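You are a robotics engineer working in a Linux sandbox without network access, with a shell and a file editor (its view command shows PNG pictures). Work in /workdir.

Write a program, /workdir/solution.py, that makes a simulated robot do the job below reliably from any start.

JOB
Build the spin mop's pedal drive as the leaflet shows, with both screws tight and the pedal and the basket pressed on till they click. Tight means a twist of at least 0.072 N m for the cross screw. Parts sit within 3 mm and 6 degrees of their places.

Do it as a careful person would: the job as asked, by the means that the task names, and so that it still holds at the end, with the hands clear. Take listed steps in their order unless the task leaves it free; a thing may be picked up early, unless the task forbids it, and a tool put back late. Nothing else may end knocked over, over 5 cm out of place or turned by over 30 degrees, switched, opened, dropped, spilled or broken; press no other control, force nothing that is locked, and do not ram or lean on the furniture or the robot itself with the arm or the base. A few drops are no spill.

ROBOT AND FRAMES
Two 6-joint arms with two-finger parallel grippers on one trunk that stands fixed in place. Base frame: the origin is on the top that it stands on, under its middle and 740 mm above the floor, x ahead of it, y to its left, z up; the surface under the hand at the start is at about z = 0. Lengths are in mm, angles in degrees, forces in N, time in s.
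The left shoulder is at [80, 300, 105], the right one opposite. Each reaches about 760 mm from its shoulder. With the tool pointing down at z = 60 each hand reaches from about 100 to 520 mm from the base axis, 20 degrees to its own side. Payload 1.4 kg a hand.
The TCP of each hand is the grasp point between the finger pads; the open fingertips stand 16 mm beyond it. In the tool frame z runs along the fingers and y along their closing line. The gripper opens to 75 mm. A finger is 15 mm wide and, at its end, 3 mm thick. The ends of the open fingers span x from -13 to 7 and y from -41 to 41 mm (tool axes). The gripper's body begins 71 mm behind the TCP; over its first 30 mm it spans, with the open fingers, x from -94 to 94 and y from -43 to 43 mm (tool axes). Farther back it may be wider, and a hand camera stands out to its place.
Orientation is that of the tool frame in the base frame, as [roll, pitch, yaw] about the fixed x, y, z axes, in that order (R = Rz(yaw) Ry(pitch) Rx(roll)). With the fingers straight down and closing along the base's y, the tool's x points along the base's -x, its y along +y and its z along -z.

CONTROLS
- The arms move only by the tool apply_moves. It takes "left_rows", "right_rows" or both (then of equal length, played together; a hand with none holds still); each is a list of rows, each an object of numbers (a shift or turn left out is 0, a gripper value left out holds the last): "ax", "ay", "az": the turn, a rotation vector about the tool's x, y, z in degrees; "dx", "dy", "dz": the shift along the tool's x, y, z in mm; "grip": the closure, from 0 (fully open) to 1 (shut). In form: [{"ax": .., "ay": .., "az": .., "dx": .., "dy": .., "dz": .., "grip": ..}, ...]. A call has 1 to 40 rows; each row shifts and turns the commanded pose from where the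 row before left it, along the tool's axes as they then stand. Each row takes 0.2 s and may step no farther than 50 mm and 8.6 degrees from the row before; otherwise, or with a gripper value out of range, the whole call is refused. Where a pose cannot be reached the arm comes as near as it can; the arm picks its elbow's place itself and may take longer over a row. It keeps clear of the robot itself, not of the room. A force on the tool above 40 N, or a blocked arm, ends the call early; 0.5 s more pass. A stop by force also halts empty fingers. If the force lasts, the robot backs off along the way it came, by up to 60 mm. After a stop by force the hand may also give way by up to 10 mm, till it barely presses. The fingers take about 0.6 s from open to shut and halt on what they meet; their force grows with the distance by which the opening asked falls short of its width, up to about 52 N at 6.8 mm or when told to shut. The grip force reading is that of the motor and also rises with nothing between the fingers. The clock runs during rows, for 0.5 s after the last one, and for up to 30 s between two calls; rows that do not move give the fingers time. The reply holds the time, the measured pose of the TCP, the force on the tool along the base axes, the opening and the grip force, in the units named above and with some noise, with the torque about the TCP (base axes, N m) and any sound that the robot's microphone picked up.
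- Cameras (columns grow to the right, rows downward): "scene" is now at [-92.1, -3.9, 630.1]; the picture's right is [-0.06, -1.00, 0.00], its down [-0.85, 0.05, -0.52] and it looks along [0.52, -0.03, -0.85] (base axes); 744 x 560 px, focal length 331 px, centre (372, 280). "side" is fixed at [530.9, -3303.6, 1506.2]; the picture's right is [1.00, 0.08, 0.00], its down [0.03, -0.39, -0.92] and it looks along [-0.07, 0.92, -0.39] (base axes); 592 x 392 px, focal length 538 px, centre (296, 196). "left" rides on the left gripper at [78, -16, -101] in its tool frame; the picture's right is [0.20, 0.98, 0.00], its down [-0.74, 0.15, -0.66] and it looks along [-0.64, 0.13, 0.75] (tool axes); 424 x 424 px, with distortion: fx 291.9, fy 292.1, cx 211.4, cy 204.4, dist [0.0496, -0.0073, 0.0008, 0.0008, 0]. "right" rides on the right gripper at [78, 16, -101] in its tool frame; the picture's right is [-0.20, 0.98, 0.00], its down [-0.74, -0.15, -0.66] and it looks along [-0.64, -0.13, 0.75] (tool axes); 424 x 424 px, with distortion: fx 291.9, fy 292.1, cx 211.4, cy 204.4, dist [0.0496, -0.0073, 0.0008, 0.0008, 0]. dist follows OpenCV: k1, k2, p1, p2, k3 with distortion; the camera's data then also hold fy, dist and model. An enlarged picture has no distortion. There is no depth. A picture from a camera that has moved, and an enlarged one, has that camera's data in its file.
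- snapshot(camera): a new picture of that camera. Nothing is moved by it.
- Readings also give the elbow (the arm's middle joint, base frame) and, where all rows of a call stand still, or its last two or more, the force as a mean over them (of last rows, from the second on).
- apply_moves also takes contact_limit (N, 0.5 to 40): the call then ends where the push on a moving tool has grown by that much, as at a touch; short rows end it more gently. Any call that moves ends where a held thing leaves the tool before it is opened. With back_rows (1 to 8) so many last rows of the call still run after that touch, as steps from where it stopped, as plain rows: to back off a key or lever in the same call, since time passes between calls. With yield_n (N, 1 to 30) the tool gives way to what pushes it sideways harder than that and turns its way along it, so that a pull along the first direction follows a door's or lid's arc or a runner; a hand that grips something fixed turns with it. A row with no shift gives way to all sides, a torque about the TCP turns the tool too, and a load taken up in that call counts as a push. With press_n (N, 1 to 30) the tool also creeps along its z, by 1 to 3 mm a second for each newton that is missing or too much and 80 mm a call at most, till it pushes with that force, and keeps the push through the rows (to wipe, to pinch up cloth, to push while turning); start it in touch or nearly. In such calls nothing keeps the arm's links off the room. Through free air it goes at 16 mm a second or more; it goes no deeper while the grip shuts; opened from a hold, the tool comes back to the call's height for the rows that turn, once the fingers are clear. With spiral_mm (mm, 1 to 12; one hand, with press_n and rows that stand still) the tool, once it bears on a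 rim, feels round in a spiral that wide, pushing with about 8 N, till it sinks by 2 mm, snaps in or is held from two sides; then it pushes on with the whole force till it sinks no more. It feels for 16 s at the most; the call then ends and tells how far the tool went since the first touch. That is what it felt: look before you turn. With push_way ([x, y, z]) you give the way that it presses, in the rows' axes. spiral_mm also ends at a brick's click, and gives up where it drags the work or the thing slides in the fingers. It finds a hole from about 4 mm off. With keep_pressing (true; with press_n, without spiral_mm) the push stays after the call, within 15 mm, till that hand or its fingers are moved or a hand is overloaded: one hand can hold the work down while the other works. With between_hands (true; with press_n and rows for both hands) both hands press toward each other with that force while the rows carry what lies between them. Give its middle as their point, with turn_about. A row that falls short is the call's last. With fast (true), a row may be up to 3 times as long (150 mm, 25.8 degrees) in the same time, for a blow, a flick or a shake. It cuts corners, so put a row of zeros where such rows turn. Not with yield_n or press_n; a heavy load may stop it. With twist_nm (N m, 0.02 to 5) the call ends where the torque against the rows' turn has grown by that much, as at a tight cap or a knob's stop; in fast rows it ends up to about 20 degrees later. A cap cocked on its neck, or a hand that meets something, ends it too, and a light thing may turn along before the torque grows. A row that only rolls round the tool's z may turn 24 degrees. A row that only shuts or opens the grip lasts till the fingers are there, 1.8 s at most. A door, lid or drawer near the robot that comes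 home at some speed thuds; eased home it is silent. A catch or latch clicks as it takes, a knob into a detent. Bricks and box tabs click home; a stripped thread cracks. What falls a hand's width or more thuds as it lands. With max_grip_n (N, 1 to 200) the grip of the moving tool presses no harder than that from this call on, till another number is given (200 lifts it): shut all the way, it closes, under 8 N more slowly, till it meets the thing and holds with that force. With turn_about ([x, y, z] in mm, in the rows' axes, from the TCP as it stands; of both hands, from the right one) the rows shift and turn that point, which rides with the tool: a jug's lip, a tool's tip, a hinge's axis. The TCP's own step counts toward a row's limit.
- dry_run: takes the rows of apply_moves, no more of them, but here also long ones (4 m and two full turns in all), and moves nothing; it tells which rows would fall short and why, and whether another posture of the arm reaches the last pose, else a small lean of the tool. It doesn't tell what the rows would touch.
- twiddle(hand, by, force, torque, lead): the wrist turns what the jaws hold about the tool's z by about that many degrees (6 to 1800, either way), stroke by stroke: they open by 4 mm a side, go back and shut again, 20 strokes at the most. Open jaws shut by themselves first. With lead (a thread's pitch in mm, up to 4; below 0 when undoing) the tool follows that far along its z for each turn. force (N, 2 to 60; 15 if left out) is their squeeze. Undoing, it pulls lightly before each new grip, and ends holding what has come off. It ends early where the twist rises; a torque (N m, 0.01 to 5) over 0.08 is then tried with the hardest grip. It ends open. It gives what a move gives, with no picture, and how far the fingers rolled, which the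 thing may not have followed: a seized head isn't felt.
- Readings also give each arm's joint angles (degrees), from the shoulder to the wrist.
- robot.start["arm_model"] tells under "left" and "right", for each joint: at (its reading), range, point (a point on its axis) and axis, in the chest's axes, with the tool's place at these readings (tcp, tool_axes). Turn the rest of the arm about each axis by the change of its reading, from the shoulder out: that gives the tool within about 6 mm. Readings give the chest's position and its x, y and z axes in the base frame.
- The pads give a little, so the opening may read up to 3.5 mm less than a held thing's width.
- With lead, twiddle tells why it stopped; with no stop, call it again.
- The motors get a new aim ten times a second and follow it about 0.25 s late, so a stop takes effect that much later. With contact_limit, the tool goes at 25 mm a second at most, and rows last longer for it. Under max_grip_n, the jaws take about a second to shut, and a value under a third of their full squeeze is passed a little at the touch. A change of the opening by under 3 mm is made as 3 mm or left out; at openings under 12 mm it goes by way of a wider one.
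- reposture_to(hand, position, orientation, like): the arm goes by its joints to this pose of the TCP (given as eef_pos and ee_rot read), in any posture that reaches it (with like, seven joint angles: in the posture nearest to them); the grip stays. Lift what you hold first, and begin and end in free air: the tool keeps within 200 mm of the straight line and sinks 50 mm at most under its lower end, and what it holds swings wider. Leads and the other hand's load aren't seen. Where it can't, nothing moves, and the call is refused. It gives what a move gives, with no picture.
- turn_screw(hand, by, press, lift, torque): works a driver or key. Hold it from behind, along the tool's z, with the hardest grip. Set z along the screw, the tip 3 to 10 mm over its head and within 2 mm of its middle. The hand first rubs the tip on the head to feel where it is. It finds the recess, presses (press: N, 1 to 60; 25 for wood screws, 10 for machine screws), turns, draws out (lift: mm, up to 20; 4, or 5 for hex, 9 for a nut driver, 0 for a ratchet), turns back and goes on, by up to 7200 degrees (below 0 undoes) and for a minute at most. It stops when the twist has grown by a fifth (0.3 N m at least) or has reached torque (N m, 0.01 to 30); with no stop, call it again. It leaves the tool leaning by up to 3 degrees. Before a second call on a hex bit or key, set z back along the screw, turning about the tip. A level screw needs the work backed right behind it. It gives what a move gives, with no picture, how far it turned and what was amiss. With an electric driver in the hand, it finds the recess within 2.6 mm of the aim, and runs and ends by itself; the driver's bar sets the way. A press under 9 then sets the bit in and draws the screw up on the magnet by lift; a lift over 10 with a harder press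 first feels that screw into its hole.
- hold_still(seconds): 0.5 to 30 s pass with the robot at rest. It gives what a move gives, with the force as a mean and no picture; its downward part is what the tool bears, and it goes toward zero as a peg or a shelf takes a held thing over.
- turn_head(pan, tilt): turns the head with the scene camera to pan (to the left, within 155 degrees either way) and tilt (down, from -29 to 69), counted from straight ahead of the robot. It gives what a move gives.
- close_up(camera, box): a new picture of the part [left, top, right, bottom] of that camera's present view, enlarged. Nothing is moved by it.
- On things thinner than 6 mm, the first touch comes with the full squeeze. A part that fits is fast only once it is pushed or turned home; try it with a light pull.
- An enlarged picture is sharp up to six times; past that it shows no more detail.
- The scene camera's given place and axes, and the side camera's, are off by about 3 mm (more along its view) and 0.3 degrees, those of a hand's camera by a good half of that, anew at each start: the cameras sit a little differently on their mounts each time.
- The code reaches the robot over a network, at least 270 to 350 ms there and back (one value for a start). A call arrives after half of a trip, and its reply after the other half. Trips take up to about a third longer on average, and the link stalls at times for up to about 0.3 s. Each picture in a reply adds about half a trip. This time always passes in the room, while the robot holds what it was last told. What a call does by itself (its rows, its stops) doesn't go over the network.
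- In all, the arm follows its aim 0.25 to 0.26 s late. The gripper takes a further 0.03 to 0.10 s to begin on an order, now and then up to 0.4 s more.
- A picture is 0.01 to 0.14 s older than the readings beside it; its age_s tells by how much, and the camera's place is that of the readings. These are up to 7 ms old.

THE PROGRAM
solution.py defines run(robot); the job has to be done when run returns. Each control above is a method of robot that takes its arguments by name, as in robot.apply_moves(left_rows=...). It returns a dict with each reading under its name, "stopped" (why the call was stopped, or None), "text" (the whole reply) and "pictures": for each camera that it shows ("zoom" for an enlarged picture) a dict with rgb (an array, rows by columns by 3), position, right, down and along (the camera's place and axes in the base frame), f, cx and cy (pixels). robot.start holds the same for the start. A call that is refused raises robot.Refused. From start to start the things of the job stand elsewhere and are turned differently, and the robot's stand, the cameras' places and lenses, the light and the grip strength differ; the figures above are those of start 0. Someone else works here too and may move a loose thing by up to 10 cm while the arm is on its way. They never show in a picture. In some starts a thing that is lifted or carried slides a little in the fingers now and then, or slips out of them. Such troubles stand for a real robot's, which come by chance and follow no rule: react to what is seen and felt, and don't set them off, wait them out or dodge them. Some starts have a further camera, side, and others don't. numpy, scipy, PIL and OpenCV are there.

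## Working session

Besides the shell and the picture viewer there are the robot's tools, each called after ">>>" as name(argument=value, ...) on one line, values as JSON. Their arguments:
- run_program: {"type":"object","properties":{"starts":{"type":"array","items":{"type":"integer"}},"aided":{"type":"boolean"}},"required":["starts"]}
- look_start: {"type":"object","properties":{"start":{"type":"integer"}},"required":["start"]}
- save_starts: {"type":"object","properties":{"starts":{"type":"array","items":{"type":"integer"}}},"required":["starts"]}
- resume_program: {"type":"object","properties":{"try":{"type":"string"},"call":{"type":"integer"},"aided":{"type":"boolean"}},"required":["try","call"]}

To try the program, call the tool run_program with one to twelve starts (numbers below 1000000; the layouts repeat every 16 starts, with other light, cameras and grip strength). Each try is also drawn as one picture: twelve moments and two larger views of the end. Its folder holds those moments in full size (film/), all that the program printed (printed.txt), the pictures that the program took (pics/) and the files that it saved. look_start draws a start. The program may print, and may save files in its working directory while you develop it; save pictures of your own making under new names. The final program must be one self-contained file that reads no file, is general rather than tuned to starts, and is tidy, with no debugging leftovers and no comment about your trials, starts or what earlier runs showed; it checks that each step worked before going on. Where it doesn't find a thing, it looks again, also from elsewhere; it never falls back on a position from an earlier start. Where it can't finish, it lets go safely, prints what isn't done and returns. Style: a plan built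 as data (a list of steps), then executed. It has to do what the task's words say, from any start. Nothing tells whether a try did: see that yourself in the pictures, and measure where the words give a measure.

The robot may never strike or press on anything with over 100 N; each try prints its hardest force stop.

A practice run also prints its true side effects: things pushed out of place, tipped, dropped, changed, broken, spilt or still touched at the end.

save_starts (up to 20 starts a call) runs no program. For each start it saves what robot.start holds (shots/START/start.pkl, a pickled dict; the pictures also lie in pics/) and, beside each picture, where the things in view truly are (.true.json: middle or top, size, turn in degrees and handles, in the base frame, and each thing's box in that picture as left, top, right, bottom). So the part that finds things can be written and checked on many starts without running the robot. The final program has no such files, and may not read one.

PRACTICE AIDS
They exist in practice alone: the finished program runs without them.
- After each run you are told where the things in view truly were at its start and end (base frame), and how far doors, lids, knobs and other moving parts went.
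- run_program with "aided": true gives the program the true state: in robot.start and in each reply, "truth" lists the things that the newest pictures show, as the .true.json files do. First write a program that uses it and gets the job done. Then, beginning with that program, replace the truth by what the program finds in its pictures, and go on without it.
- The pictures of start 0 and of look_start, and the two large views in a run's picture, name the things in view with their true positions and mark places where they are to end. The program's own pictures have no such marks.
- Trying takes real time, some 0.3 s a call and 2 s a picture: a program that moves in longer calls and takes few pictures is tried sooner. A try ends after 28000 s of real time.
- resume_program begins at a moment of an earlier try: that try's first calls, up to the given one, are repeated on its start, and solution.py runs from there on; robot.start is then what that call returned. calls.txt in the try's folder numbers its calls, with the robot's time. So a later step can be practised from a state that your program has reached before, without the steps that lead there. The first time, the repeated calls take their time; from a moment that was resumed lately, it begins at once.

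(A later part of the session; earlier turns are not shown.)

```bash
cd /workdir && cat src/a_base.py src/d_parts.py src/y_plan.py src/z_run.py
```

```text
"""Builds the spin mop's pedal drive with two arms, a head camera and two hand cameras.

Things are found by fitting their edges in the pictures. The same fits calibrate the arms as the work goes on.
Lengths are in mm and angles in radians, unless a name or a comment says otherwise.
"""
import re
from contextlib import suppress
from dataclasses import dataclass, field, replace
from functools import cached_property
from itertools import count, dropwhile, islice, product

import cv2
import numpy as np
from numpy import cos, degrees, pi, radians, sin
from numpy.linalg import norm
from scipy.ndimage import gaussian_filter1d
from scipy.spatial.transform import Rotation


class Trouble(Exception):
    """Something did not work out; the text says what."""


# ---------------------------------------------------------------- poses

X, Y, UP = np.eye(3)


def turn(axis, angle):
    """Rotation matrices about x, y or z (0, 1, 2), for one angle or an array of them."""
    R = np.zeros(np.shape(angle) + (3, 3))
    i, j = (axis + 1) % 3, (axis + 2) % 3
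    R[..., axis, axis] = 1
    R[..., i, i] = R[..., j, j] = cos(angle)
    R[..., j, i], R[..., i, j] = sin(angle), -sin(angle)
    return R


def pose(rot=np.eye(3), at=(0, 0, 0)):
    T = np.zeros(np.broadcast_shapes(np.shape(rot)[:-2], np.shape(at)[:-1]) + (4, 4))
    T[..., :3, :3], T[..., :3, 3], T[..., 3, 3] = rot, at, 1
    return T


def shift(x=0.0, y=0.0, z=0.0):
    return pose(at=np.stack(np.broadcast_arrays(x, y, z), -1))


def spin(angle, axis=2):
    return pose(turn(axis, angle))


def flat(x, y, yaw):
    return shift(x, y) @ spin(yaw)


def raised(T, height):
    return shift(z=height) @ T


def inv(T):
    back = T[..., :3, :3].swapaxes(-1, -2)
    return pose(back, -(back @ T[..., :3, 3:])[..., 0])


def carry(T, points):
    points = np.asarray(points, float)
    return points @ T[..., :3, :3].swapaxes(-1, -2) + (T[..., None, :3, 3] if points.ndim > 1 else T[..., :3, 3])


def unit(v):
    return v / (norm(v, axis=-1, keepdims=True) + 1e-12)


def wrap(angle, period=2 * pi):
    return (angle + period / 2) % period - period / 2


def yaw_of(T):
    return np.arctan2(T[..., 1, 0] - T[..., 0, 1], T[..., 0, 0] + T[..., 1, 1])


def lean_of(T):
    return np.arccos(np.clip(T[..., 2, 2], -1, 1))


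def levelled(T):
    return flat(T[0, 3], T[1, 3], yaw_of(T))


def from_twist(x):
    """The pose for a shift x[:3] and a rotation vector x[3:]."""
    return pose(cv2.Rodrigues(np.array(x[3:6], float))[0], x[:3])


def to_twist(T):
    return np.concatenate([T[..., :3, 3], Rotation.from_matrix(T[..., :3, :3]).as_rotvec()], -1)


def blend(A, B, share):
    return A @ from_twist(to_twist(inv(A) @ B) * share)


def adjoint(T):
    """Turns a twist in the frame T into the same twist in the frame that T is given in."""
    R = T[:3, :3]
    return np.block([[R, np.cross(T[:3, 3], R.T).T], [np.zeros((3, 3)), R]])


def doubt(shifts, turns):
    """Standard deviations of a twist, from mm and degrees."""
    return np.r_[np.broadcast_to(shifts, 3), radians(np.broadcast_to(turns, 3))]


# ---------------------------------------------------------------- the things of the job
# Each has its origin in the middle of its underside, the spring in its very middle. The housing's tongue points along -y.

FLOOR, WALL_TOP, INNER_WALL, CHANNEL_X, AXLE_Y = 4.0, 12.0, 44.6, -49.85, 2.05
PINS = {"white gear": -31.13, "yellow gear": 16.86, "spindle": 59.9}
POSTS = [(-74.25, 34.1), (-74.25, -34.1)]
COVER_SEAT, COVER_TOP, PEG, SQUARE_PHASE = 12.9, 25.1, (-0.25, -42.0), radians(15)
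PRESSED_AT = {"pedal": 16.0, "basket": 22.4}
SCREW_SHANK, SCREW_LENGTH, SCREW_LYING, SPRING_ON_REST = 14.0, 18.0, radians(80), 11.6
CARD = shift(y=-94) @ spin(radians(-27), 0)


def housing_shape():
    solids = [box(-86, 86, -47, 47, 0, FLOOR), box(-61.85, -37.9, -105.2, -47, 0, FLOOR)]
    solids += [box(*outline, FLOOR, WALL_TOP) for outline in (
        (-86, 86, 44.6, 47), (83.55, 86, -47, 44.6), (-86, -83.55, -47, 44.6), (-83.55, -59.35, -47, -44.6),
        (-40.35, 83.55, -47, -44.6))]
    solids += [box(*outline, FLOOR, 9) for outline in (
        (-61.85, -59.35, -105.2, 44.6), (-40.35, -37.9, -105.2, -20.4), (-59.35, -40.35, -105.2, -102.7),
        (-45.65, -43.05, 20.4, 44.6))]
    solids += [cone(x, y, 6, 6, FLOOR, 35.1) for x, y in POSTS]
    for x, top in zip(PINS.values(), (31.5, 31.5, 26.5)):
        solids += [cone(x, AXLE_Y, 2.72, 2.72, FLOOR, top - 1.5), cone(x, AXLE_Y, 2.72, 1.5, top - 1.5, top)]
    return Shape(solids, "teal", 1.5, [edge for x, y in POSTS for edge in hole(x, y, 35.1, 2.5)])


def cover_shape():
    boss = PINS["spindle"], AXLE_Y
    solids = [box(-86, 86, -47, 47, 0, COVER_TOP), box(-25.65, 13.35, -5.5, 9.5, COVER_TOP, 35.2),
              cone(*boss, 14, 14, COVER_TOP, 37, 40)]
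    return Shape(solids, "teal", 1.5, hole(*boss, 37, 7.1, 32) + [edge for x, y in POSTS for edge in hole(x, y, COVER_TOP, 2.87)])


def bar_shape():
    outline, peg = tooth(2.41, 8.1, (1.9, 1.95, 0.55)), shift(*PEG)
    solids = [box(-8.5, 2.41, -57, 57, 0, 9.55), box(2.41, 8.23, -57, -0.57, 0, 9.55),
              box(-3.95, 3.95, -3.95, 3.95, 9.55, 16.5, frame=peg), Solid(square(3.95), square(3.2), 16.5, 18.3, frame=peg)]
    return Shape(solids + [Solid(outline, outline, 0, 8.9, frame=shift(y=10.25 + 7.85 * k)) for k in range(6)], "black", 1.2)


def spring_shape(phase=0.0):
    t = np.linspace(-3.5, 3.5, 113)
    along = np.interp(t, [-3.5, -2.85, 2.85, 3.5], [-13.8, -13.13, 13.13, 13.8])
    return Shape([], None, 0.7, wire(np.c_[5.1 * sin(2 * pi * t + phase), along, 5.1 * cos(2 * pi * t + phase)], 0.75))


def rest_shape():
    return Shape([box(-16, 16, -22, 22, 0, 5.5), box(6.45, 9.75, -20.2, 20.2, 5.5, 8.7), box(-9.75, -6.45, -20.2, 20.2, 5.5, 8.7)],
                 "wood", 1.0)


def yellow_shape():
    return Shape(gear(22, 0, 10) + gear(10, 10, 21.1) + [cone(0, 0, 8.1, 8.1, 21.1, 29, 32)], "yellow", 1.0, hole(0, 0, 29, 4.25))


def white_shape():
    return Shape(gear(28, 11.9, 20) + [cone(0, 0, 8.1, 8.1, 20, 29.1, 32)], "white", 1.0, hole(0, 0, 29.1, 4.25))


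def spindle_shape():
    top = spin(SQUARE_PHASE)
    return Shape(gear(12, 0, 9.9) + [
        cone(0, 0, 6.39, 6.39, 9.9, 46, 32), cone(0, 0, 6.39, 4.6, 46, 47, 32), box(-4.19, 4.19, -4.19, 4.19, 47, 62.5, frame=top),
        Solid(square(4.19), square(2.8), 62.5, 63.9, frame=top)], "red", 1.0)


def pedal_shape():
    inner, outer = bevelled(23.6, 14.5, 0.9), bevelled(25, 15.9, 1.5)
    ribs = [box(-21, 21, y - 1.27, y + 1.27, 13.8, 16) for y in 6.04 * (np.arange(4) - 1.5)]
    return Shape([Solid(inner, outer, 9.2, 10.6), Solid(outer, outer, 10.6, 12.4), Solid(outer, inner, 12.4, 13.8)] + ribs, "blue", 1.0)


def basket_shape():
    slope = np.tan(pi / 40)
    low, high = (np.array([[r - 2.4, (2.4 - r) * slope], [r, -r * slope], [r, r * slope], [r - 2.4, (r - 2.4) * slope]]) for r in (46.4, 61.9))
    wall = [Solid(low, high, 0, 62, edged=False, frame=spin(k * pi / 20)) for k in range(40)]
    rim = cone(0, 0, 46.4, 61.9, 0, 62, 60).edges + hole(0, 0, 62, 59.5, 60)
    return Shape(wall + [cone(0, 0, 46.4, 46.4, 0, 3, 40, edged=False), box(-7.7, 7.7, -7.7, 7.7, 3, 22.4)], "white", 2.0, rim)


def screw_shape():
    return Shape([cone(0, 0, 1.45, 2.45, 0, 0.8, 16), cone(0, 0, 2.45, 2.45, 0.8, SCREW_SHANK, 16),
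                  cone(0, 0, 4.62, 4.62, SCREW_SHANK, 17, 20), cone(0, 0, 4.62, 3.73, 17, SCREW_LENGTH, 20)], None, 0.5,
                 hole(0, 0, SCREW_LENGTH, 2.96))


def block_shape():
    return Shape([box(-36, 36, -20, 20, 0, 3), box(-28, 28, -13, 13, 3, 11)], "wood", 1.2, hole(-15, 0, 11, 2.6) + hole(15, 0, 11, 2.6))


def bit_shape(length=35):
    solids, edges = lathe([(0, 0.7), (2.4, 2.7), (12, 3), (length, 3)], ring(0, 0, 1, 12))
    return Shape(solids, "black", 0.6, edges + hole(0, 0, 15.9, 3.05))


def driver_shape():
    profile = [(103.1, 9.1), (104.8, 11.4), (109.6, 13), (120, 11.8), (126.9, 12.3), (141.4, 15), (153.4, 15.9), (175, 16),
               (188, 15.9), (197, 15.3), (200.7, 12.7), (203.7, 6.7)]
    section = ring(0, 0, 1, 20) / norm(ring(0, 0, 1, 20), 2.7, axis=1, keepdims=True) * [0.96, 1]
    (solids, edges), bit = lathe(profile, section, bands=(4, 8)), bit_shape(16)
    return Shape(solids + bit.solids, "handle", 1.5, edges + bit.lines, flaw=3.0)


def leaflet_shape():
    return Shape([box(-210, 210, 0, 1, 0, 297, frame=CARD)], None, 4.0)


def slab(x0, x1, y0, y1, top, bottom=0):
    return box(x0, x1, y0, y1, bottom, top, edged=False)


def post(r, top, x=0, y=0, bottom=0):
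    return cone(x, y, 1.04 * r, 1.04 * r, bottom, top, 8, edged=False)


TIP, PAD_X = 16.0, 1.0
FINGERTIP = np.array([PAD_X, 0, TIP])
ANY_WAY, EITHER_WAY, ACROSS = tuple(range(0, 360, 15)), (0, 180), (90, 270)


@dataclass(eq=False)
class Grasp:
    """Where a thing is pinched, in its own frame; how far below that the fingertips may go; its width there; the turns
    of the closing line from its y, the tilts about that line and the leans about its y; the force; the turns about its z through
    which it is to be swung at its goal; how much further than to that width the fingers may shut; and how ill it is liked. Angles are in degrees."""
    centre: tuple
    depth: float
    width: float
    yaws: tuple
    tilts: tuple = (0, 8, -8, 16, -16, 24, -24, 32, -32, -40, -47)
    leans: tuple = (0,)
    force: float = 30
    swings: tuple = (0,)
    give: float = 3.6
    cost: float = 0.0

    @cached_property
    def poses(self):
        """The tool's poses in the thing's frame."""
        lean, yaw, tilt = radians(list(product(self.leans, self.yaws, self.tilts))).T
        depth = (self.depth - 5 * np.abs(sin(tilt))) / cos(tilt)
        return pose(turn(1, lean) @ turn(2, yaw) @ turn(1, tilt) @ DOWN, self.centre) @ shift(-PAD_X, 0, depth - TIP)


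class LowGrasp(Grasp):
    """A lying screw, pinched by the very ends of the fingers. Its tilts are to the sides."""

    @cached_property
    def poses(self):
        lean, yaw, tilt = radians(list(product(self.leans, self.yaws, self.tilts))).T
        skew, slant = wrap(yaw, pi), np.clip((lean + SCREW_LYING) / 0.35, -1, 1)
        turned = turn(1, -SCREW_LYING) @ turn(2, skew) @ turn(0, tilt) @ turn(1, lean + SCREW_LYING) @ turn(2, yaw - skew) @ DOWN
        return pose(turned, self.centre) @ shift(slant * cos(yaw - skew) - 1.5, 0, 3.2 - 0.3 * np.abs(slant) - 6 * np.abs(tilt) - TIP)


@dataclass
class Kind:
    """A thing's shape, the turn after which it looks the same, the rough solids that the hands keep clear of,
    its grasps (all but the first only serve to move it about the table), how it lies on the table, into how many
    turns that look nearly alike its period falls, how costly a hold may be before it is rather laid down on the way,
    and by how many degrees it may lean after a fall."""
    shape: Shape
    period: float
    blocks: list
    grasps: list = ()
    lie: np.ndarray = field(default_factory=lambda: np.eye(4))
    twins: int = 1
    patience: float = 9.0
    leans: tuple = (0, 18, 38)

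    def resting(self, T):
        """The pose near T in which it lies on the table."""
        return levelled(T @ inv(self.lie)) @ self.lie

    def unrolled(self, T):
        """The pose T; a round thing that lies on its side is rolled to have the usual side down."""
        return T @ spin(np.arctan2(-T[2, 1], -T[2, 0]) * (self.lie[2, 2] < 0.5))

    @cached_property
    def hull(self):
        """Points all over the rough solids."""
        return np.concatenate([np.r_[s.corners, (s.corners + np.roll(s.corners, 1, 0)) / 2] for s in self.blocks])

    @cached_property
    def footprint(self):
        """Points all over the ground that it takes as it lies."""
        corners = carry(self.lie, self.hull)
        grid = np.mgrid[-120:121:12.0, -120:121:12.0, 0:1].reshape(3, -1).T
        under = carry(inv(self.lie), grid)
        below = np.any([solid.hides(under, np.tile(self.lie[2, :3], (len(under), 1))) for solid in self.blocks], axis=0)
        return np.r_[under[below], self.hull[cv2.convexHull(corners[:, :2].astype(np.float32), returnPoints=False)[:, 0]]]


def kinds():
    housing, cover, rest, block = housing_shape(), cover_shape(), rest_shape(), block_shape()
    handle = Grasp((0, 0, 163), 11.5, 32.2, EITHER_WAY, leans=(-85.6,), force=200)
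    head = LowGrasp((0, 0, 15.5), 0, 9.2, EITHER_WAY, (0,), (-38, -42, -46, -54, -63, -72, -80), force=45)
    askew = replace(head, yaws=(0, 25, -25, 180, 205, 155), tilts=(0, 10, -10), leans=tuple(range(-120, -39, 10)))
    shank = replace(askew, centre=(0, 0, 7), tilts=(0, 6, -6), give=7.5, cost=5)
    knob = Grasp((-4, 2, 30.5), 4.2, 15, EITHER_WAY, force=40)
    return {
        "housing": Kind(housing, 2 * pi, housing.solids[:11] + [post(6, 35.1, *at) for at in POSTS]
                        + [post(2.7, 31.5, x, AXLE_Y) for x in PINS.values()],
                        [Grasp((PINS["yellow gear"], AXLE_Y, 21), 7, 5.4, ANY_WAY, force=52)]),
        "cover": Kind(cover, 2 * pi, cover.solids[:2] + [post(14, 37, PINS["spindle"], AXLE_Y)],
                      [replace(knob, tilts=knob.tilts[:7]), knob, Grasp((PINS["spindle"], AXLE_Y, 32), 5.7, 28, ANY_WAY, force=52)]),
        "basket": Kind(basket_shape(), pi / 2, [cone(0, 0, 50, 65, 0, 62, 8, edged=False)],
                       [Grasp((0, 0, 18), 6, 15.4, EITHER_WAY + ACROSS, (-8, -14, -20, -26), force=52)]),
        "white gear": Kind(white_shape(), pi / 14, [post(37.4, 20), post(8.1, 29)], [Grasp((0, 0, 25), 3.8, 16.2, ANY_WAY)]),
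        "yellow gear": Kind(yellow_shape(), pi, [post(29.9, 10), post(14.9, 21.1), post(8.1, 29)],
                            [Grasp((0, 0, 25.5), 3.4, 16.2, ANY_WAY)], twins=11),
        "spindle": Kind(spindle_shape(), pi / 2, [post(17.3, 10), post(6.4, 64)], [Grasp((0, 0, 39), 8, 12.8, ANY_WAY)],
                        twins=3, leans=(0, 25, 80, 103)),
        "bar": Kind(bar_shape(), 2 * pi, [slab(-8.5, 8.2, -57, 57, 9.6), post(5, 18.3, *PEG)], [Grasp((-0.13, -15, 7), 2.7, 16.7, ACROSS)]),
        "pedal": Kind(pedal_shape(), pi, [slab(-25, 25, -16, 16, 16)],
                      [Grasp((0, 0, 11.5), 7.5, 31.8, EITHER_WAY, force=52), Grasp((0, 0, 11.5), 7.5, 50, ACROSS)]),
        "rest": Kind(rest, pi, rest.solids),
        "block": Kind(block, pi, block.solids),
        "screwdriver": Kind(driver_shape(), 2 * pi, [slab(-15, 15, -17, 17, 205, 102), slab(-3, 3, -5, 5, 102)],
                            [replace(handle, yaws=(0,), swings=(52, 26, 0, -26, -52)), handle], shift(-102, 0, 3) @ spin(radians(85.6), 1), leans=(0, 12)),
        "spring": Kind(spring_shape(), pi, [slab(-6, 6, -14.5, 14.5, 6, -6)],
                       [Grasp((0, 0, 0), 2.6, 11.7, ACROSS, force=15), Grasp((0, 0, 1.5), 3.5, 29, EITHER_WAY, force=8)],
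                       shift(z=5.85), patience=40),
        "screw": Kind(screw_shape(), 2 * pi, [post(4.6, SCREW_LENGTH)], [head, askew, shank], shift(z=3.6) @ spin(SCREW_LYING, 1) @ shift(z=-9)),
        "leaflet": Kind(leaflet_shape(), 2 * pi, [Solid(rect(-215, 215, -99, 97), rect(-215, 215, 38, 97), 0, 270, edged=False),
                                                  slab(-2000, 2000, 105, 500, 2000)]),
    }
def screw_steps():
    screws = [(f"screw {k + 1}", post) for k, post in enumerate(POSTS)]
    return [
        *(Step(f"stand {screw} in its hole", Builder.stand_screw, Builder.is_seated, screw, "cover",
               (*post, SCREW_HOME + SCREW_RUN), turns=36, entry=9.2, lift=34) for screw, post in screws),
        *(Step(f"run {screw} down", Fitter.run_down, Fitter.is_down, screw, "cover",
               (*post, SCREW_HOME + SCREW_RUN), turns=36, lift=30, grasp=twirling(90)) for screw, post in screws),
        *(Step(f"tighten {screw}", Fitter.tighten, None, "screwdriver", "cover",
               (*post, COVER_TOP + 1.5), turns=36, lift=30, mate=screw) for screw, post in screws),
        Step("put the screwdriver back", Fitter.put_back, Fitter.is_back, "screwdriver"),
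    ]


PLAN = [
    Step("set the housing down within easy reach", Builder.draw_near, None, "housing"),
    Step("lay the toothed bar in its channel", Builder.lay_bar, Builder.is_seated, "bar",
         seat=(CHANNEL_X, -42, 4.7), entry=7.5, lift=33, play=(2.5, 6, 3)),
    Step("lay the spring behind the bar", Builder.lay_spring, Builder.is_seated, "spring",
         seat=(-52.5, 28, 10.7), turns=2, entry=8, lift=35, mate="bar", play=(2.5, 4, 3.5)),
    Step("put the yellow gear on the middle pin", Builder.mount_gear, Builder.is_seated, "yellow gear",
         seat=(PINS["yellow gear"], AXLE_Y, 4.8), turns=24, entry=27, lift=48),
    Step("put the red spindle on the end pin", Builder.mount_gear, Builder.is_seated, "spindle",
         seat=(PINS["spindle"], AXLE_Y, 4.8), turns=12, entry=22, lift=48, mate="yellow gear"),
    Step("put the white gear on the first pin", Builder.mount_gear, Builder.is_seated, "white gear",
         seat=(PINS["white gear"], AXLE_Y, 4.8), turns=28, entry=27, lift=48, mate="yellow gear"),
    Step("put the cover on", Builder.close_cover, Builder.is_closed, "cover", seat=(0, 0, COVER_SEAT), entry=33, lift=72),
    *screw_steps(),
    Step("press the pedal on till it clicks", Builder.press_on, Builder.is_fast, "pedal",
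         seat=(-50.1, -86, 14.25), turns=2, entry=9, lift=36, mate="bar"),
    Step("press the basket on till it clicks", Builder.press_on, Builder.is_fast, "basket",
         seat=(PINS["spindle"], AXLE_Y, 50.8), turns=4, entry=18, lift=38, mate="spindle"),
]
def run(robot):
    worker, left = Worker(robot, PLAN), list(PLAN)
    try:
        worker.get_ready()
        while left:
            worker.perform(left[0])
            print(f"Done: {left.pop(0).text}.")
    except Exception as trouble:
        print(f"Giving up: {trouble}.\nNot done: {'; '.join(step.text for step in left)}.")
    finally:
        worker.wind_up()
```

```bash
cd /workdir && cat src/m_job.py
```

```text
# ---------------------------------------------------------------- putting the drive together

@dataclass
class Step:
    """One line of the plan: what is done with which part, and what shows that it has worked, if the action does not see to that.
    The part's seat is given on its host, with the number of turns about z that suit it alike, the height over it at which the part
    first meets something, the height from which it is let down, the part that it must fit to, and how far off it may end."""
    text: str
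    action: object
    check: object
    part: str
    host: str = "housing"
    seat: tuple = None
    turns: int = 1
    entry: float = 0.0
    lift: float = 0.0
    mate: str = None
    play: tuple = (2.5, 2.5, 3.0)
    grasp: Grasp = None


class Builder(Handler):
    """Puts the parts in their places. SPIN is how far the assembly turns along whenever a screw comes to its end."""
    SEATED, LOOSE = doubt([1.5, 1.5, 0.2], [0.2, 0.2, 2]), doubt([1.5, 1.5, 2], [1.5, 1.5, 3])
    SPIN = radians(7)

    def __init__(self, robot, plan):
        super().__init__(robot)
        self.plan = plan

    def seats(self, step):
        """The poses on its host in which a part fits to its mate as that now lies."""
        at, phase = np.array(step.seat, float), 0.0
        mate = self.things.get(step.mate)
        if mate and mate.parent is self.things[step.host]:
            yaw = yaw_of(mate.place)
            phase = {"spindle": pi + pi / 12 - yaw * 22 / 12, "white gear": pi / 28 - (yaw - pi) * 10 / 28,
                     "basket": yaw + SQUARE_PHASE, "pedal": yaw}.get(step.part, 0.0)
            if step.part == "spring":
                at[1] = (carry(mate.place, [0, 57, 0])[1] + INNER_WALL) / 2
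            if step.part in ("pedal", "basket"):
                at[:2] = carry(mate.place, [*(PEG if step.part == "pedal" else (0, 0)), 0])[:2]
        return shift(*at) @ spin(phase + np.linspace(0, 2 * pi, step.turns, endpoint=False))

    def seat(self, step):
        """That seat which is turned most like the part."""
        seats, now = self.seats(step), inv(self.things[step.host].pose) @ self.things[step.part].pose
        return seats[np.argmin(np.abs(wrap(yaw_of(seats) - yaw_of(now))))]

    def offset(self, step):
        """The part's shift and turn from its seat."""
        return to_twist(inv(self.things[step.host].pose @ self.seat(step)) @ self.things[step.part].pose)

    # ------------------------------------------------------------ the work's place

    def step_costs(self, step, sites):
        """Roughly how awkward a step would be with the housing at these poses; any hold can be had by way of the table."""
        thing, seats = self.things[step.part], self.seats(step)
        grasp = step.grasp or thing.kind.grasps[0]
        every = 2 if len(seats) > 30 else max(1, len(seats) // 4)
        goals, costs = sites[:, None] @ shift(z=COVER_SEAT * (step.host == "cover")) @ seats[::every], []
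        for arm in self.arms.values():
            picks = np.full(len(grasp.poses), np.inf) if thing.root.place is None else self.pick_costs(arm, thing, grasp)
            picks = np.minimum(picks, thing.kind.patience - 1)
            few = np.argsort(picks)[:10 if grasp.yaws is ANY_WAY else None]
            costs.append(np.concatenate([(picks[few] + goal_costs(arm, goals[k:k + 40], grasp, few, step.lift)).min((1, 2))
                                         for k in range(0, len(goals), 40)]))
        return np.min(costs, axis=0).clip(0, 40)

    def room_for_work(self, sites, *but):
        housing = self.things["housing"]
        return self.room_at(housing, sites, *but, *(thing for thing in self.known() if thing.root is housing.root))

    def ranked(self, step, sites, costs):
        """The order in which sites of the housing suit the steps from this one on, given their costs so far.
        They must still do when the assembly has turned along with its screws."""
        steps = [later for later in dropwhile(lambda done: done.text != step.text, self.plan) if later.seat]
        screwing = [k for k, later in enumerate(steps) if later.host == "cover" and not later.entry] + [len(steps)]
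        spun = sites @ flat(POSTS[0][0], 0, -self.SPIN * (len(screwing) - 1)) @ shift(-POSTS[0][0])
        costs = costs + np.exp(2 - self.room_for_work(spun, *(self.things[later.part] for later in steps[:screwing[0]])) / 14)
        for k, later in enumerate(steps):
            likely = costs < costs.min() + 15
            costs[likely] += np.max([self.step_costs(later, poses[likely]) for poses in (sites, spun)[:1 + (k > screwing[0])]], axis=0)
            costs[~likely] = np.inf
        say('sites', len(sites), 'stay', costs[0], 'best', costs[(order := np.argsort(costs))[:3]], sites[order[0]][:2, 3], degrees(yaw_of(sites[order[0]])), [round(float(self.step_costs(s, sites[order[:1]])[0]), 1) for s in steps])
        return np.argsort(costs)

    def draw_near(self, step):
        """Sets the housing where the hands can best work on it."""
        housing = self.things[step.part]
        sites, room = self.free_spots(housing, 12)
        some = self.dice.permutation(len(sites))[:900]
        sites, costs = sites[some], np.exp(3.2 - room[some] / 14)
        if not housing.parent:
            sites, costs = np.r_[[housing.pose], sites], np.r_[-3, costs]
        order = self.ranked(step, sites, costs)
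        for k in order[:30]:
            if k == 0 and not housing.parent:
                return
            hold = self.choose_hold(housing, sites[k][None], 40, housing.kind.grasps[0])
            if hold.cost < 12:
                self.pick(housing, hold)
                return self.lay_down(hold.arm, hold.goal)
        hold = self.fetch(housing, sites[order[:5]], 40, housing.kind.grasps[0])
        self.lay_down(hold.arm, hold.goal)

    def slide_work(self, step):
        """Slides the assembly over the table, by its cover or a post, to a place nearby that suits the steps from this one on."""
        for arm in self.arms.values():
            if arm.load:
                self.put_aside(arm)
        work = self.things["housing"].root
        moves = self.dice.uniform(-1, 1, (1500, 3)) * [130, 130, 1] * self.dice.uniform(0.3, 1, (1500, 1))
        ways = flat(*(np.r_[work.pose[:2, 3], yaw_of(work.pose)] + np.linspace(0, 1, 7)[:, None] * moves[:, None]).T)
        room = np.array([self.room_for_work(poses) for poses in ways])
        clear = np.flatnonzero(room.min(0) >= min(room[0, 0], 10))[:700]
        sites, costs = ways[-1, clear], np.exp(3.2 - room[-1, clear] / 14) + norm(moves[clear] * [1, 1, 100], axis=1) / 60
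        grasps = work.kind.grasps if work.name == "cover" else [Grasp((*at, 31.5), 3.5, 12, ANY_WAY, force=52) for at in POSTS]
        picks = self.ways(work, grasps)
        for site in sites[self.ranked(step, sites, costs)[:30]] if len(sites) else ():
            hold = cheapest(self.best_hold(arm, work, grasp, cost, site[None] @ work.kind.lie, 12) for (arm, grasp), cost in picks.items())
            if hold.cost < 15:
                self.seize(work, hold)
                with suppress(Trouble):
                    hold.arm.line(raised(hold.goal, -2.5) @ inv(work.place), 6, free=False)
                self.let_go(hold.arm, None)
                return self.see(hold.arm, work, 12)

    # ------------------------------------------------------------ looking at the work

    def looks_at(self, thing, slants=(12, 62)):
        """Three views of a part on the assembly, the first from where the working hand is if that will do."""
        arm = self.arms[self.working]
        arm = self.other(arm) if arm.load else arm
        for again in range(3):
            local = carry(inv(self.camera(arm.hand)), thing.middle)
            slant = degrees(np.arccos(unit(self.camera(arm.hand)[:3, 3] - thing.middle)[2]))
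            if again or norm(local) > 260 or norm(local[:2]) > 0.6 * local[2] or slant < slants[0]:
                self.travel(arm, self.vantage(arm, thing.middle, (160, 210), 2.0 * again, slants))
            self.see(arm, thing.root, 6)
            yield self.picture(arm.hand, thing.middle, thing.kind.shape.radius + 8)

    def is_seated(self, step):
        """Whether the part is seen to lie on its seat."""
        thing, host = self.things[step.part], self.things[step.host]
        if thing.parent is not host:
            return False
        seat = self.seat(step)
        for view in self.looks_at(thing):
            if self.sight_rider(view, thing, [host.pose @ seat, thing.pose], 4, self.LOOSE):
                off = to_twist(inv(seat) @ thing.place)
                say('seated?', rel(self, step))
                if (np.abs(off[:3]) < step.play).all() and np.ptp(np.cross(off[3:], thing.kind.shape.corners) @ UP) < 6:
                    thing.place = seat @ flat(off[0], off[1], off[5])
                    return True
        return False

    def gap_below(self, view, cover, housing):
        """How far the cover is from lying on the housing, or from the height that it would have there if that is not made out."""
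        others, spread = self.hiding(view, housing, cover.middle), doubt([0.3, 0.3, 2], 0.3)
        under = max((fit(view, housing.kind.shape, cover.pose @ shift(z=-COVER_SEAT - gap), spread, 2, others) for gap in (0, 4)), key=lambda f: f.merit)
        say('under', under.merit, (inv(under.pose) @ cover.pose)[2, 3], cover.pose[2, 3], degrees(lean_of(cover.pose)))
        return (inv(under.pose) @ cover.pose if under.merit > self.GOOD else cover.pose)[2, 3] - COVER_SEAT

    def is_closed(self, step):
        """Whether the cover is seen to lie low and level on the housing. From then on it is the cover that shows where both are."""
        cover, housing, arm = self.things[step.part], self.things[step.host], self.arms[self.working]
        for again in range(3 * (cover.parent is housing)):
            self.travel(arm, self.vantage(arm, carry(housing.pose, [-20, -20, 40]), (210, 270), 2.0 * again))
            view = self.picture(arm.hand, housing.middle, 120)
            top = self.fitted(view, cover, [housing.pose @ shift(*step.seat), *cover.turned(UP, 6)], 10, doubt(3, 2))
            if top.merit > self.GOOD:
                cover.place = inv(housing.pose) @ top.pose
                if abs(self.gap_below(view, cover, housing)) < 2.2 and lean_of(top.pose) < radians(1.1):
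                    cover.kind.lie = shift(*step.seat)
                    cover.put(top.pose)
                    housing.put(inv(cover.kind.lie), cover)
                    break
        return housing.parent is cover

    def is_fast(self, step):
        return self.things[step.part].fast and self.things[step.part].parent is self.things[step.host]

    def inspect_mate(self, step):
        """Finds how the part lies that the step's part must fit to."""
        mate = self.things[step.mate]
        turns = spin(radians(np.r_[0:45:6, -42:0:6] if step.part == "basket" else np.zeros(1)))
        if not any(self.sight_rider(view, mate, mate.pose @ turns, 3, self.SEATED) for view in self.looks_at(mate)):
            raise Trouble(f"the {mate.name} cannot be made out")

    # ------------------------------------------------------------ putting parts in

    def over(self, arm, step, height, nudge=(0, 0)):
        """The tool's pose that has the load so high over its seat."""
        return raised(self.things[step.host].pose @ shift(*nudge) @ self.seat(step), height) @ inv(arm.load.place)

    def bring(self, step):
        """Fetches the part and holds it over its seat. Gives the arm."""
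        thing, host = self.things[step.part], self.things[step.host]
        if step.mate and thing.parent is not host:
            self.inspect_mate(step)
        hold = self.fetch(thing, host.pose @ self.seats(step), step.lift, step.grasp or thing.kind.grasps[0])
        arm, seat = hold.arm, inv(host.pose) @ hold.goal
        tool = hold.goal @ inv(thing.place)
        self.travel(arm, self.peephole(arm, host.root, raised(tool, step.lift)), then=ALL_ROUND @ tool)
        self.see_load(arm)
        self.see(arm, host.root, 8)
        if norm(thing.pose[:2, 3] - hold.goal[:2, 3]) > 20:
            arm.line(raised(host.pose @ seat, step.lift) @ inv(thing.place))
        say(step.part, arm.hand, 'tilt', degrees(lean_of(arm.pose @ pose(DOWN))), 'q', degrees(arm.q).round())
        return arm

    def line_up(self, arm, step, height, nudge=(0, 0)):
        """Brings the load to where the shoulder alone lets it down to this height over its seat."""
        arm.hover(self.over(arm, step, height, nudge), 6)
        self.see(arm, self.things[step.host].root, 4)
        arm.settle(self.over(arm, step, height, nudge), arm.load.place[:3, 3], arm.load.kind.shape.radius)
        say('lined up', height, rel(self, step))

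    def sink_to(self, arm, step, height):
        """Lets the load down towards this height over its seat, and gives the height at which it stays."""
        stays = height + arm.sink(self.over(arm, step, height), arm.load.place[:3, 3])
        say('sunk', height, rel(self, step), arm.force)
        arm.check_grip()
        return stays

    def thread_on(self, arm, step, depth, beyond=3.0, wide=0.9):
        """Lets the load down till it is that deep past its first contact. While it catches on something, it is tried
        so many mm wide of its seat, all round; the shift that has worked is given."""
        for nudge in np.r_[np.zeros((2, 2)), ring(0, 0, wide, 5)[[0, 2, 4, 1, 3]]]:
            self.line_up(arm, step, step.entry, nudge)
            if self.sink_to(arm, step, step.entry - depth - beyond) < step.entry - depth:
                return nudge
            arm.rise(8)
            self.see_load(arm)
        arm.line(self.over(arm, step, step.lift), 6)
        self.put_aside(arm)
        raise Trouble(f"the {step.part} does not go into its place")

    def leave_on(self, arm, step):
        """Lets go of the load, unless its host has been moved away from under it."""
        host = self.things[step.host]
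        self.see(arm, host.root, 4)
        if norm(self.offset(step)[:2]) > 10:
            raise Trouble(f"the {host.name} has moved")
        self.let_go(arm, host)

    def lay_bar(self, step):
        """Lets the bar into its channel and slides it to the front stop, which leaves room for the spring."""
        arm = self.bring(step)
        self.thread_on(arm, step, 2.5)
        arm.line(self.over(arm, step, 0.2, (0, -4.5)), 1.5, free=False)
        self.leave_on(arm, step)

    def lay_spring(self, step):
        """Lays the spring behind the bar. One that can only be taken by its ends is let go a few mm over its seat."""
        spring, housing = self.things[step.part], self.things[step.host]
        across, endwise = (self.choose_hold(spring, housing.pose @ self.seats(step), step.lift, grasp) for grasp in spring.kind.grasps)
        if across.cost > 25 and endwise.cost < spring.kind.patience:
            step = replace(step, seat=np.add(step.seat, [0, 0, 4]), entry=step.entry - 4, grasp=spring.kind.grasps[1])
        arm = self.bring(step)
        self.thread_on(arm, step, step.entry - 2)
        self.leave_on(arm, step)

    def jiggle(self, arm, step, turns, pivot=(0, 0, 0)):
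        """Lets the threaded load down, turning it to and fro about its pivot where it sticks, and gives the height at which it stays.
        'turns' has for some heights the angles, in degrees, that are tried while it is above them."""
        height = self.sink_to(arm, step, -3)
        for level, angle in [(level, angle) for level, angles in turns.items() for angle in radians(angles)]:
            if height > level:
                about = pose(at=carry(arm.load.pose, pivot))
                arm.line(raised(about @ spin(angle) @ inv(about) @ arm.pose, -2.5), 12, free=False)
                height = self.sink_to(arm, step, -3)
        return height

    def mount_gear(self, step):
        """Threads a gear on its pin, and turns it while its teeth stand on those of its neighbours."""
        arm = self.bring(step)
        self.thread_on(arm, step, 3)
        arm.line(self.over(arm, step, 6), 2.5, free=False)
        self.jiggle(arm, step, {6.5: [7, -14, 25, -36, 45, -50], 3: [2, -4, 4]})
        self.leave_on(arm, step)

    def close_cover(self, step):
        """Lets the cover down over the spindle and its collars over the posts."""
        arm = self.bring(step)
        nudge = self.thread_on(arm, step, 3, wide=2.8)
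        arm.line(self.over(arm, step, 7, nudge), 2.5, free=False)
        self.jiggle(arm, step, {1.5: [1.5, -3, 4, -5, 6, -7]}, (PINS["spindle"], AXLE_Y, 0))
        self.leave_on(arm, step)

    def stand_screw(self, step):
        """Leads a screw through the cover into its post, and lets it slide the last few mm to the thread."""
        arm = self.bring(step)
        self.thread_on(arm, step, 3.9, 1.9, 1.1)
        if self.offset(step)[2] < 1:
            arm.rise(3 - self.offset(step)[2])
        self.leave_on(arm, step)

    def press_in_grip(self, arm, step):
        """Sets the load on its peg and presses ever harder till it clicks or would slide in the fingers."""
        thing = arm.load
        self.thread_on(arm, step, 2)
        arm.pressed = thing
        _dump(self, step.part + ' on')
        if self.jiggle(arm, step, {5: [5, -10, 16, -22, 29, -36]}) > 5:
            raise Trouble(f"the {step.part} does not slide on its peg")
        posture = arm.joints_for(self.over(arm, step, 1))
        for force in range(8, 25, 4):
            if not thing.fast:
                arm.push(posture, thing.place[:3, 3], force)
                say('press', force, rel(self, step), arm.force, thing.fast)

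    def press_on_top(self, arm, thing):
        """Presses on the middle of a thing with the fingertips, ever harder till it clicks."""
        corner = FINGERTIP + 5 * X * np.clip(-10 * arm.pose[2, 0], -1, 1)
        tool = inv(thing.pose) @ pose(arm.pose[:3, :3], carry(thing.pose, PRESSED_AT[thing.name] * UP)) @ pose(at=-corner)
        arm.set_fingers(7)
        self.see(arm, thing.root, 4)
        arm.hover(thing.pose @ tool, 7)
        arm.settle(thing.pose @ tool, corner, within=0.9)
        arm.sink(raised(thing.pose @ tool, -5), corner, 1.0)
        posture = arm.q
        for force in range(16, 37, 5):
            if not thing.fast:
                arm.push(posture, corner, force)
                say('press on top', force, carry(inv(thing.pose) @ arm.pose, corner), arm.force, thing.fast)
        arm.relax()
        arm.rise(8)
        arm.line(backed_off(thing, arm.pose, 25), 6)

    def press_on(self, step):
        """Presses a part on its square peg. One that has borne more than any such fit takes need only be seen in its place."""
        thing, host = self.things[step.part], self.things[step.host]
        if not thing.fast:
            self.press_in_grip(self.bring(step), step)
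        arm = self.arms[self.working]
        if arm.load:
            self.let_go(arm, host)
        thing.put(self.seat(step), host)
        if not thing.fast:
            self.press_on_top(arm, thing)
            thing.fast = thing.fast or self.is_seated(step)
```

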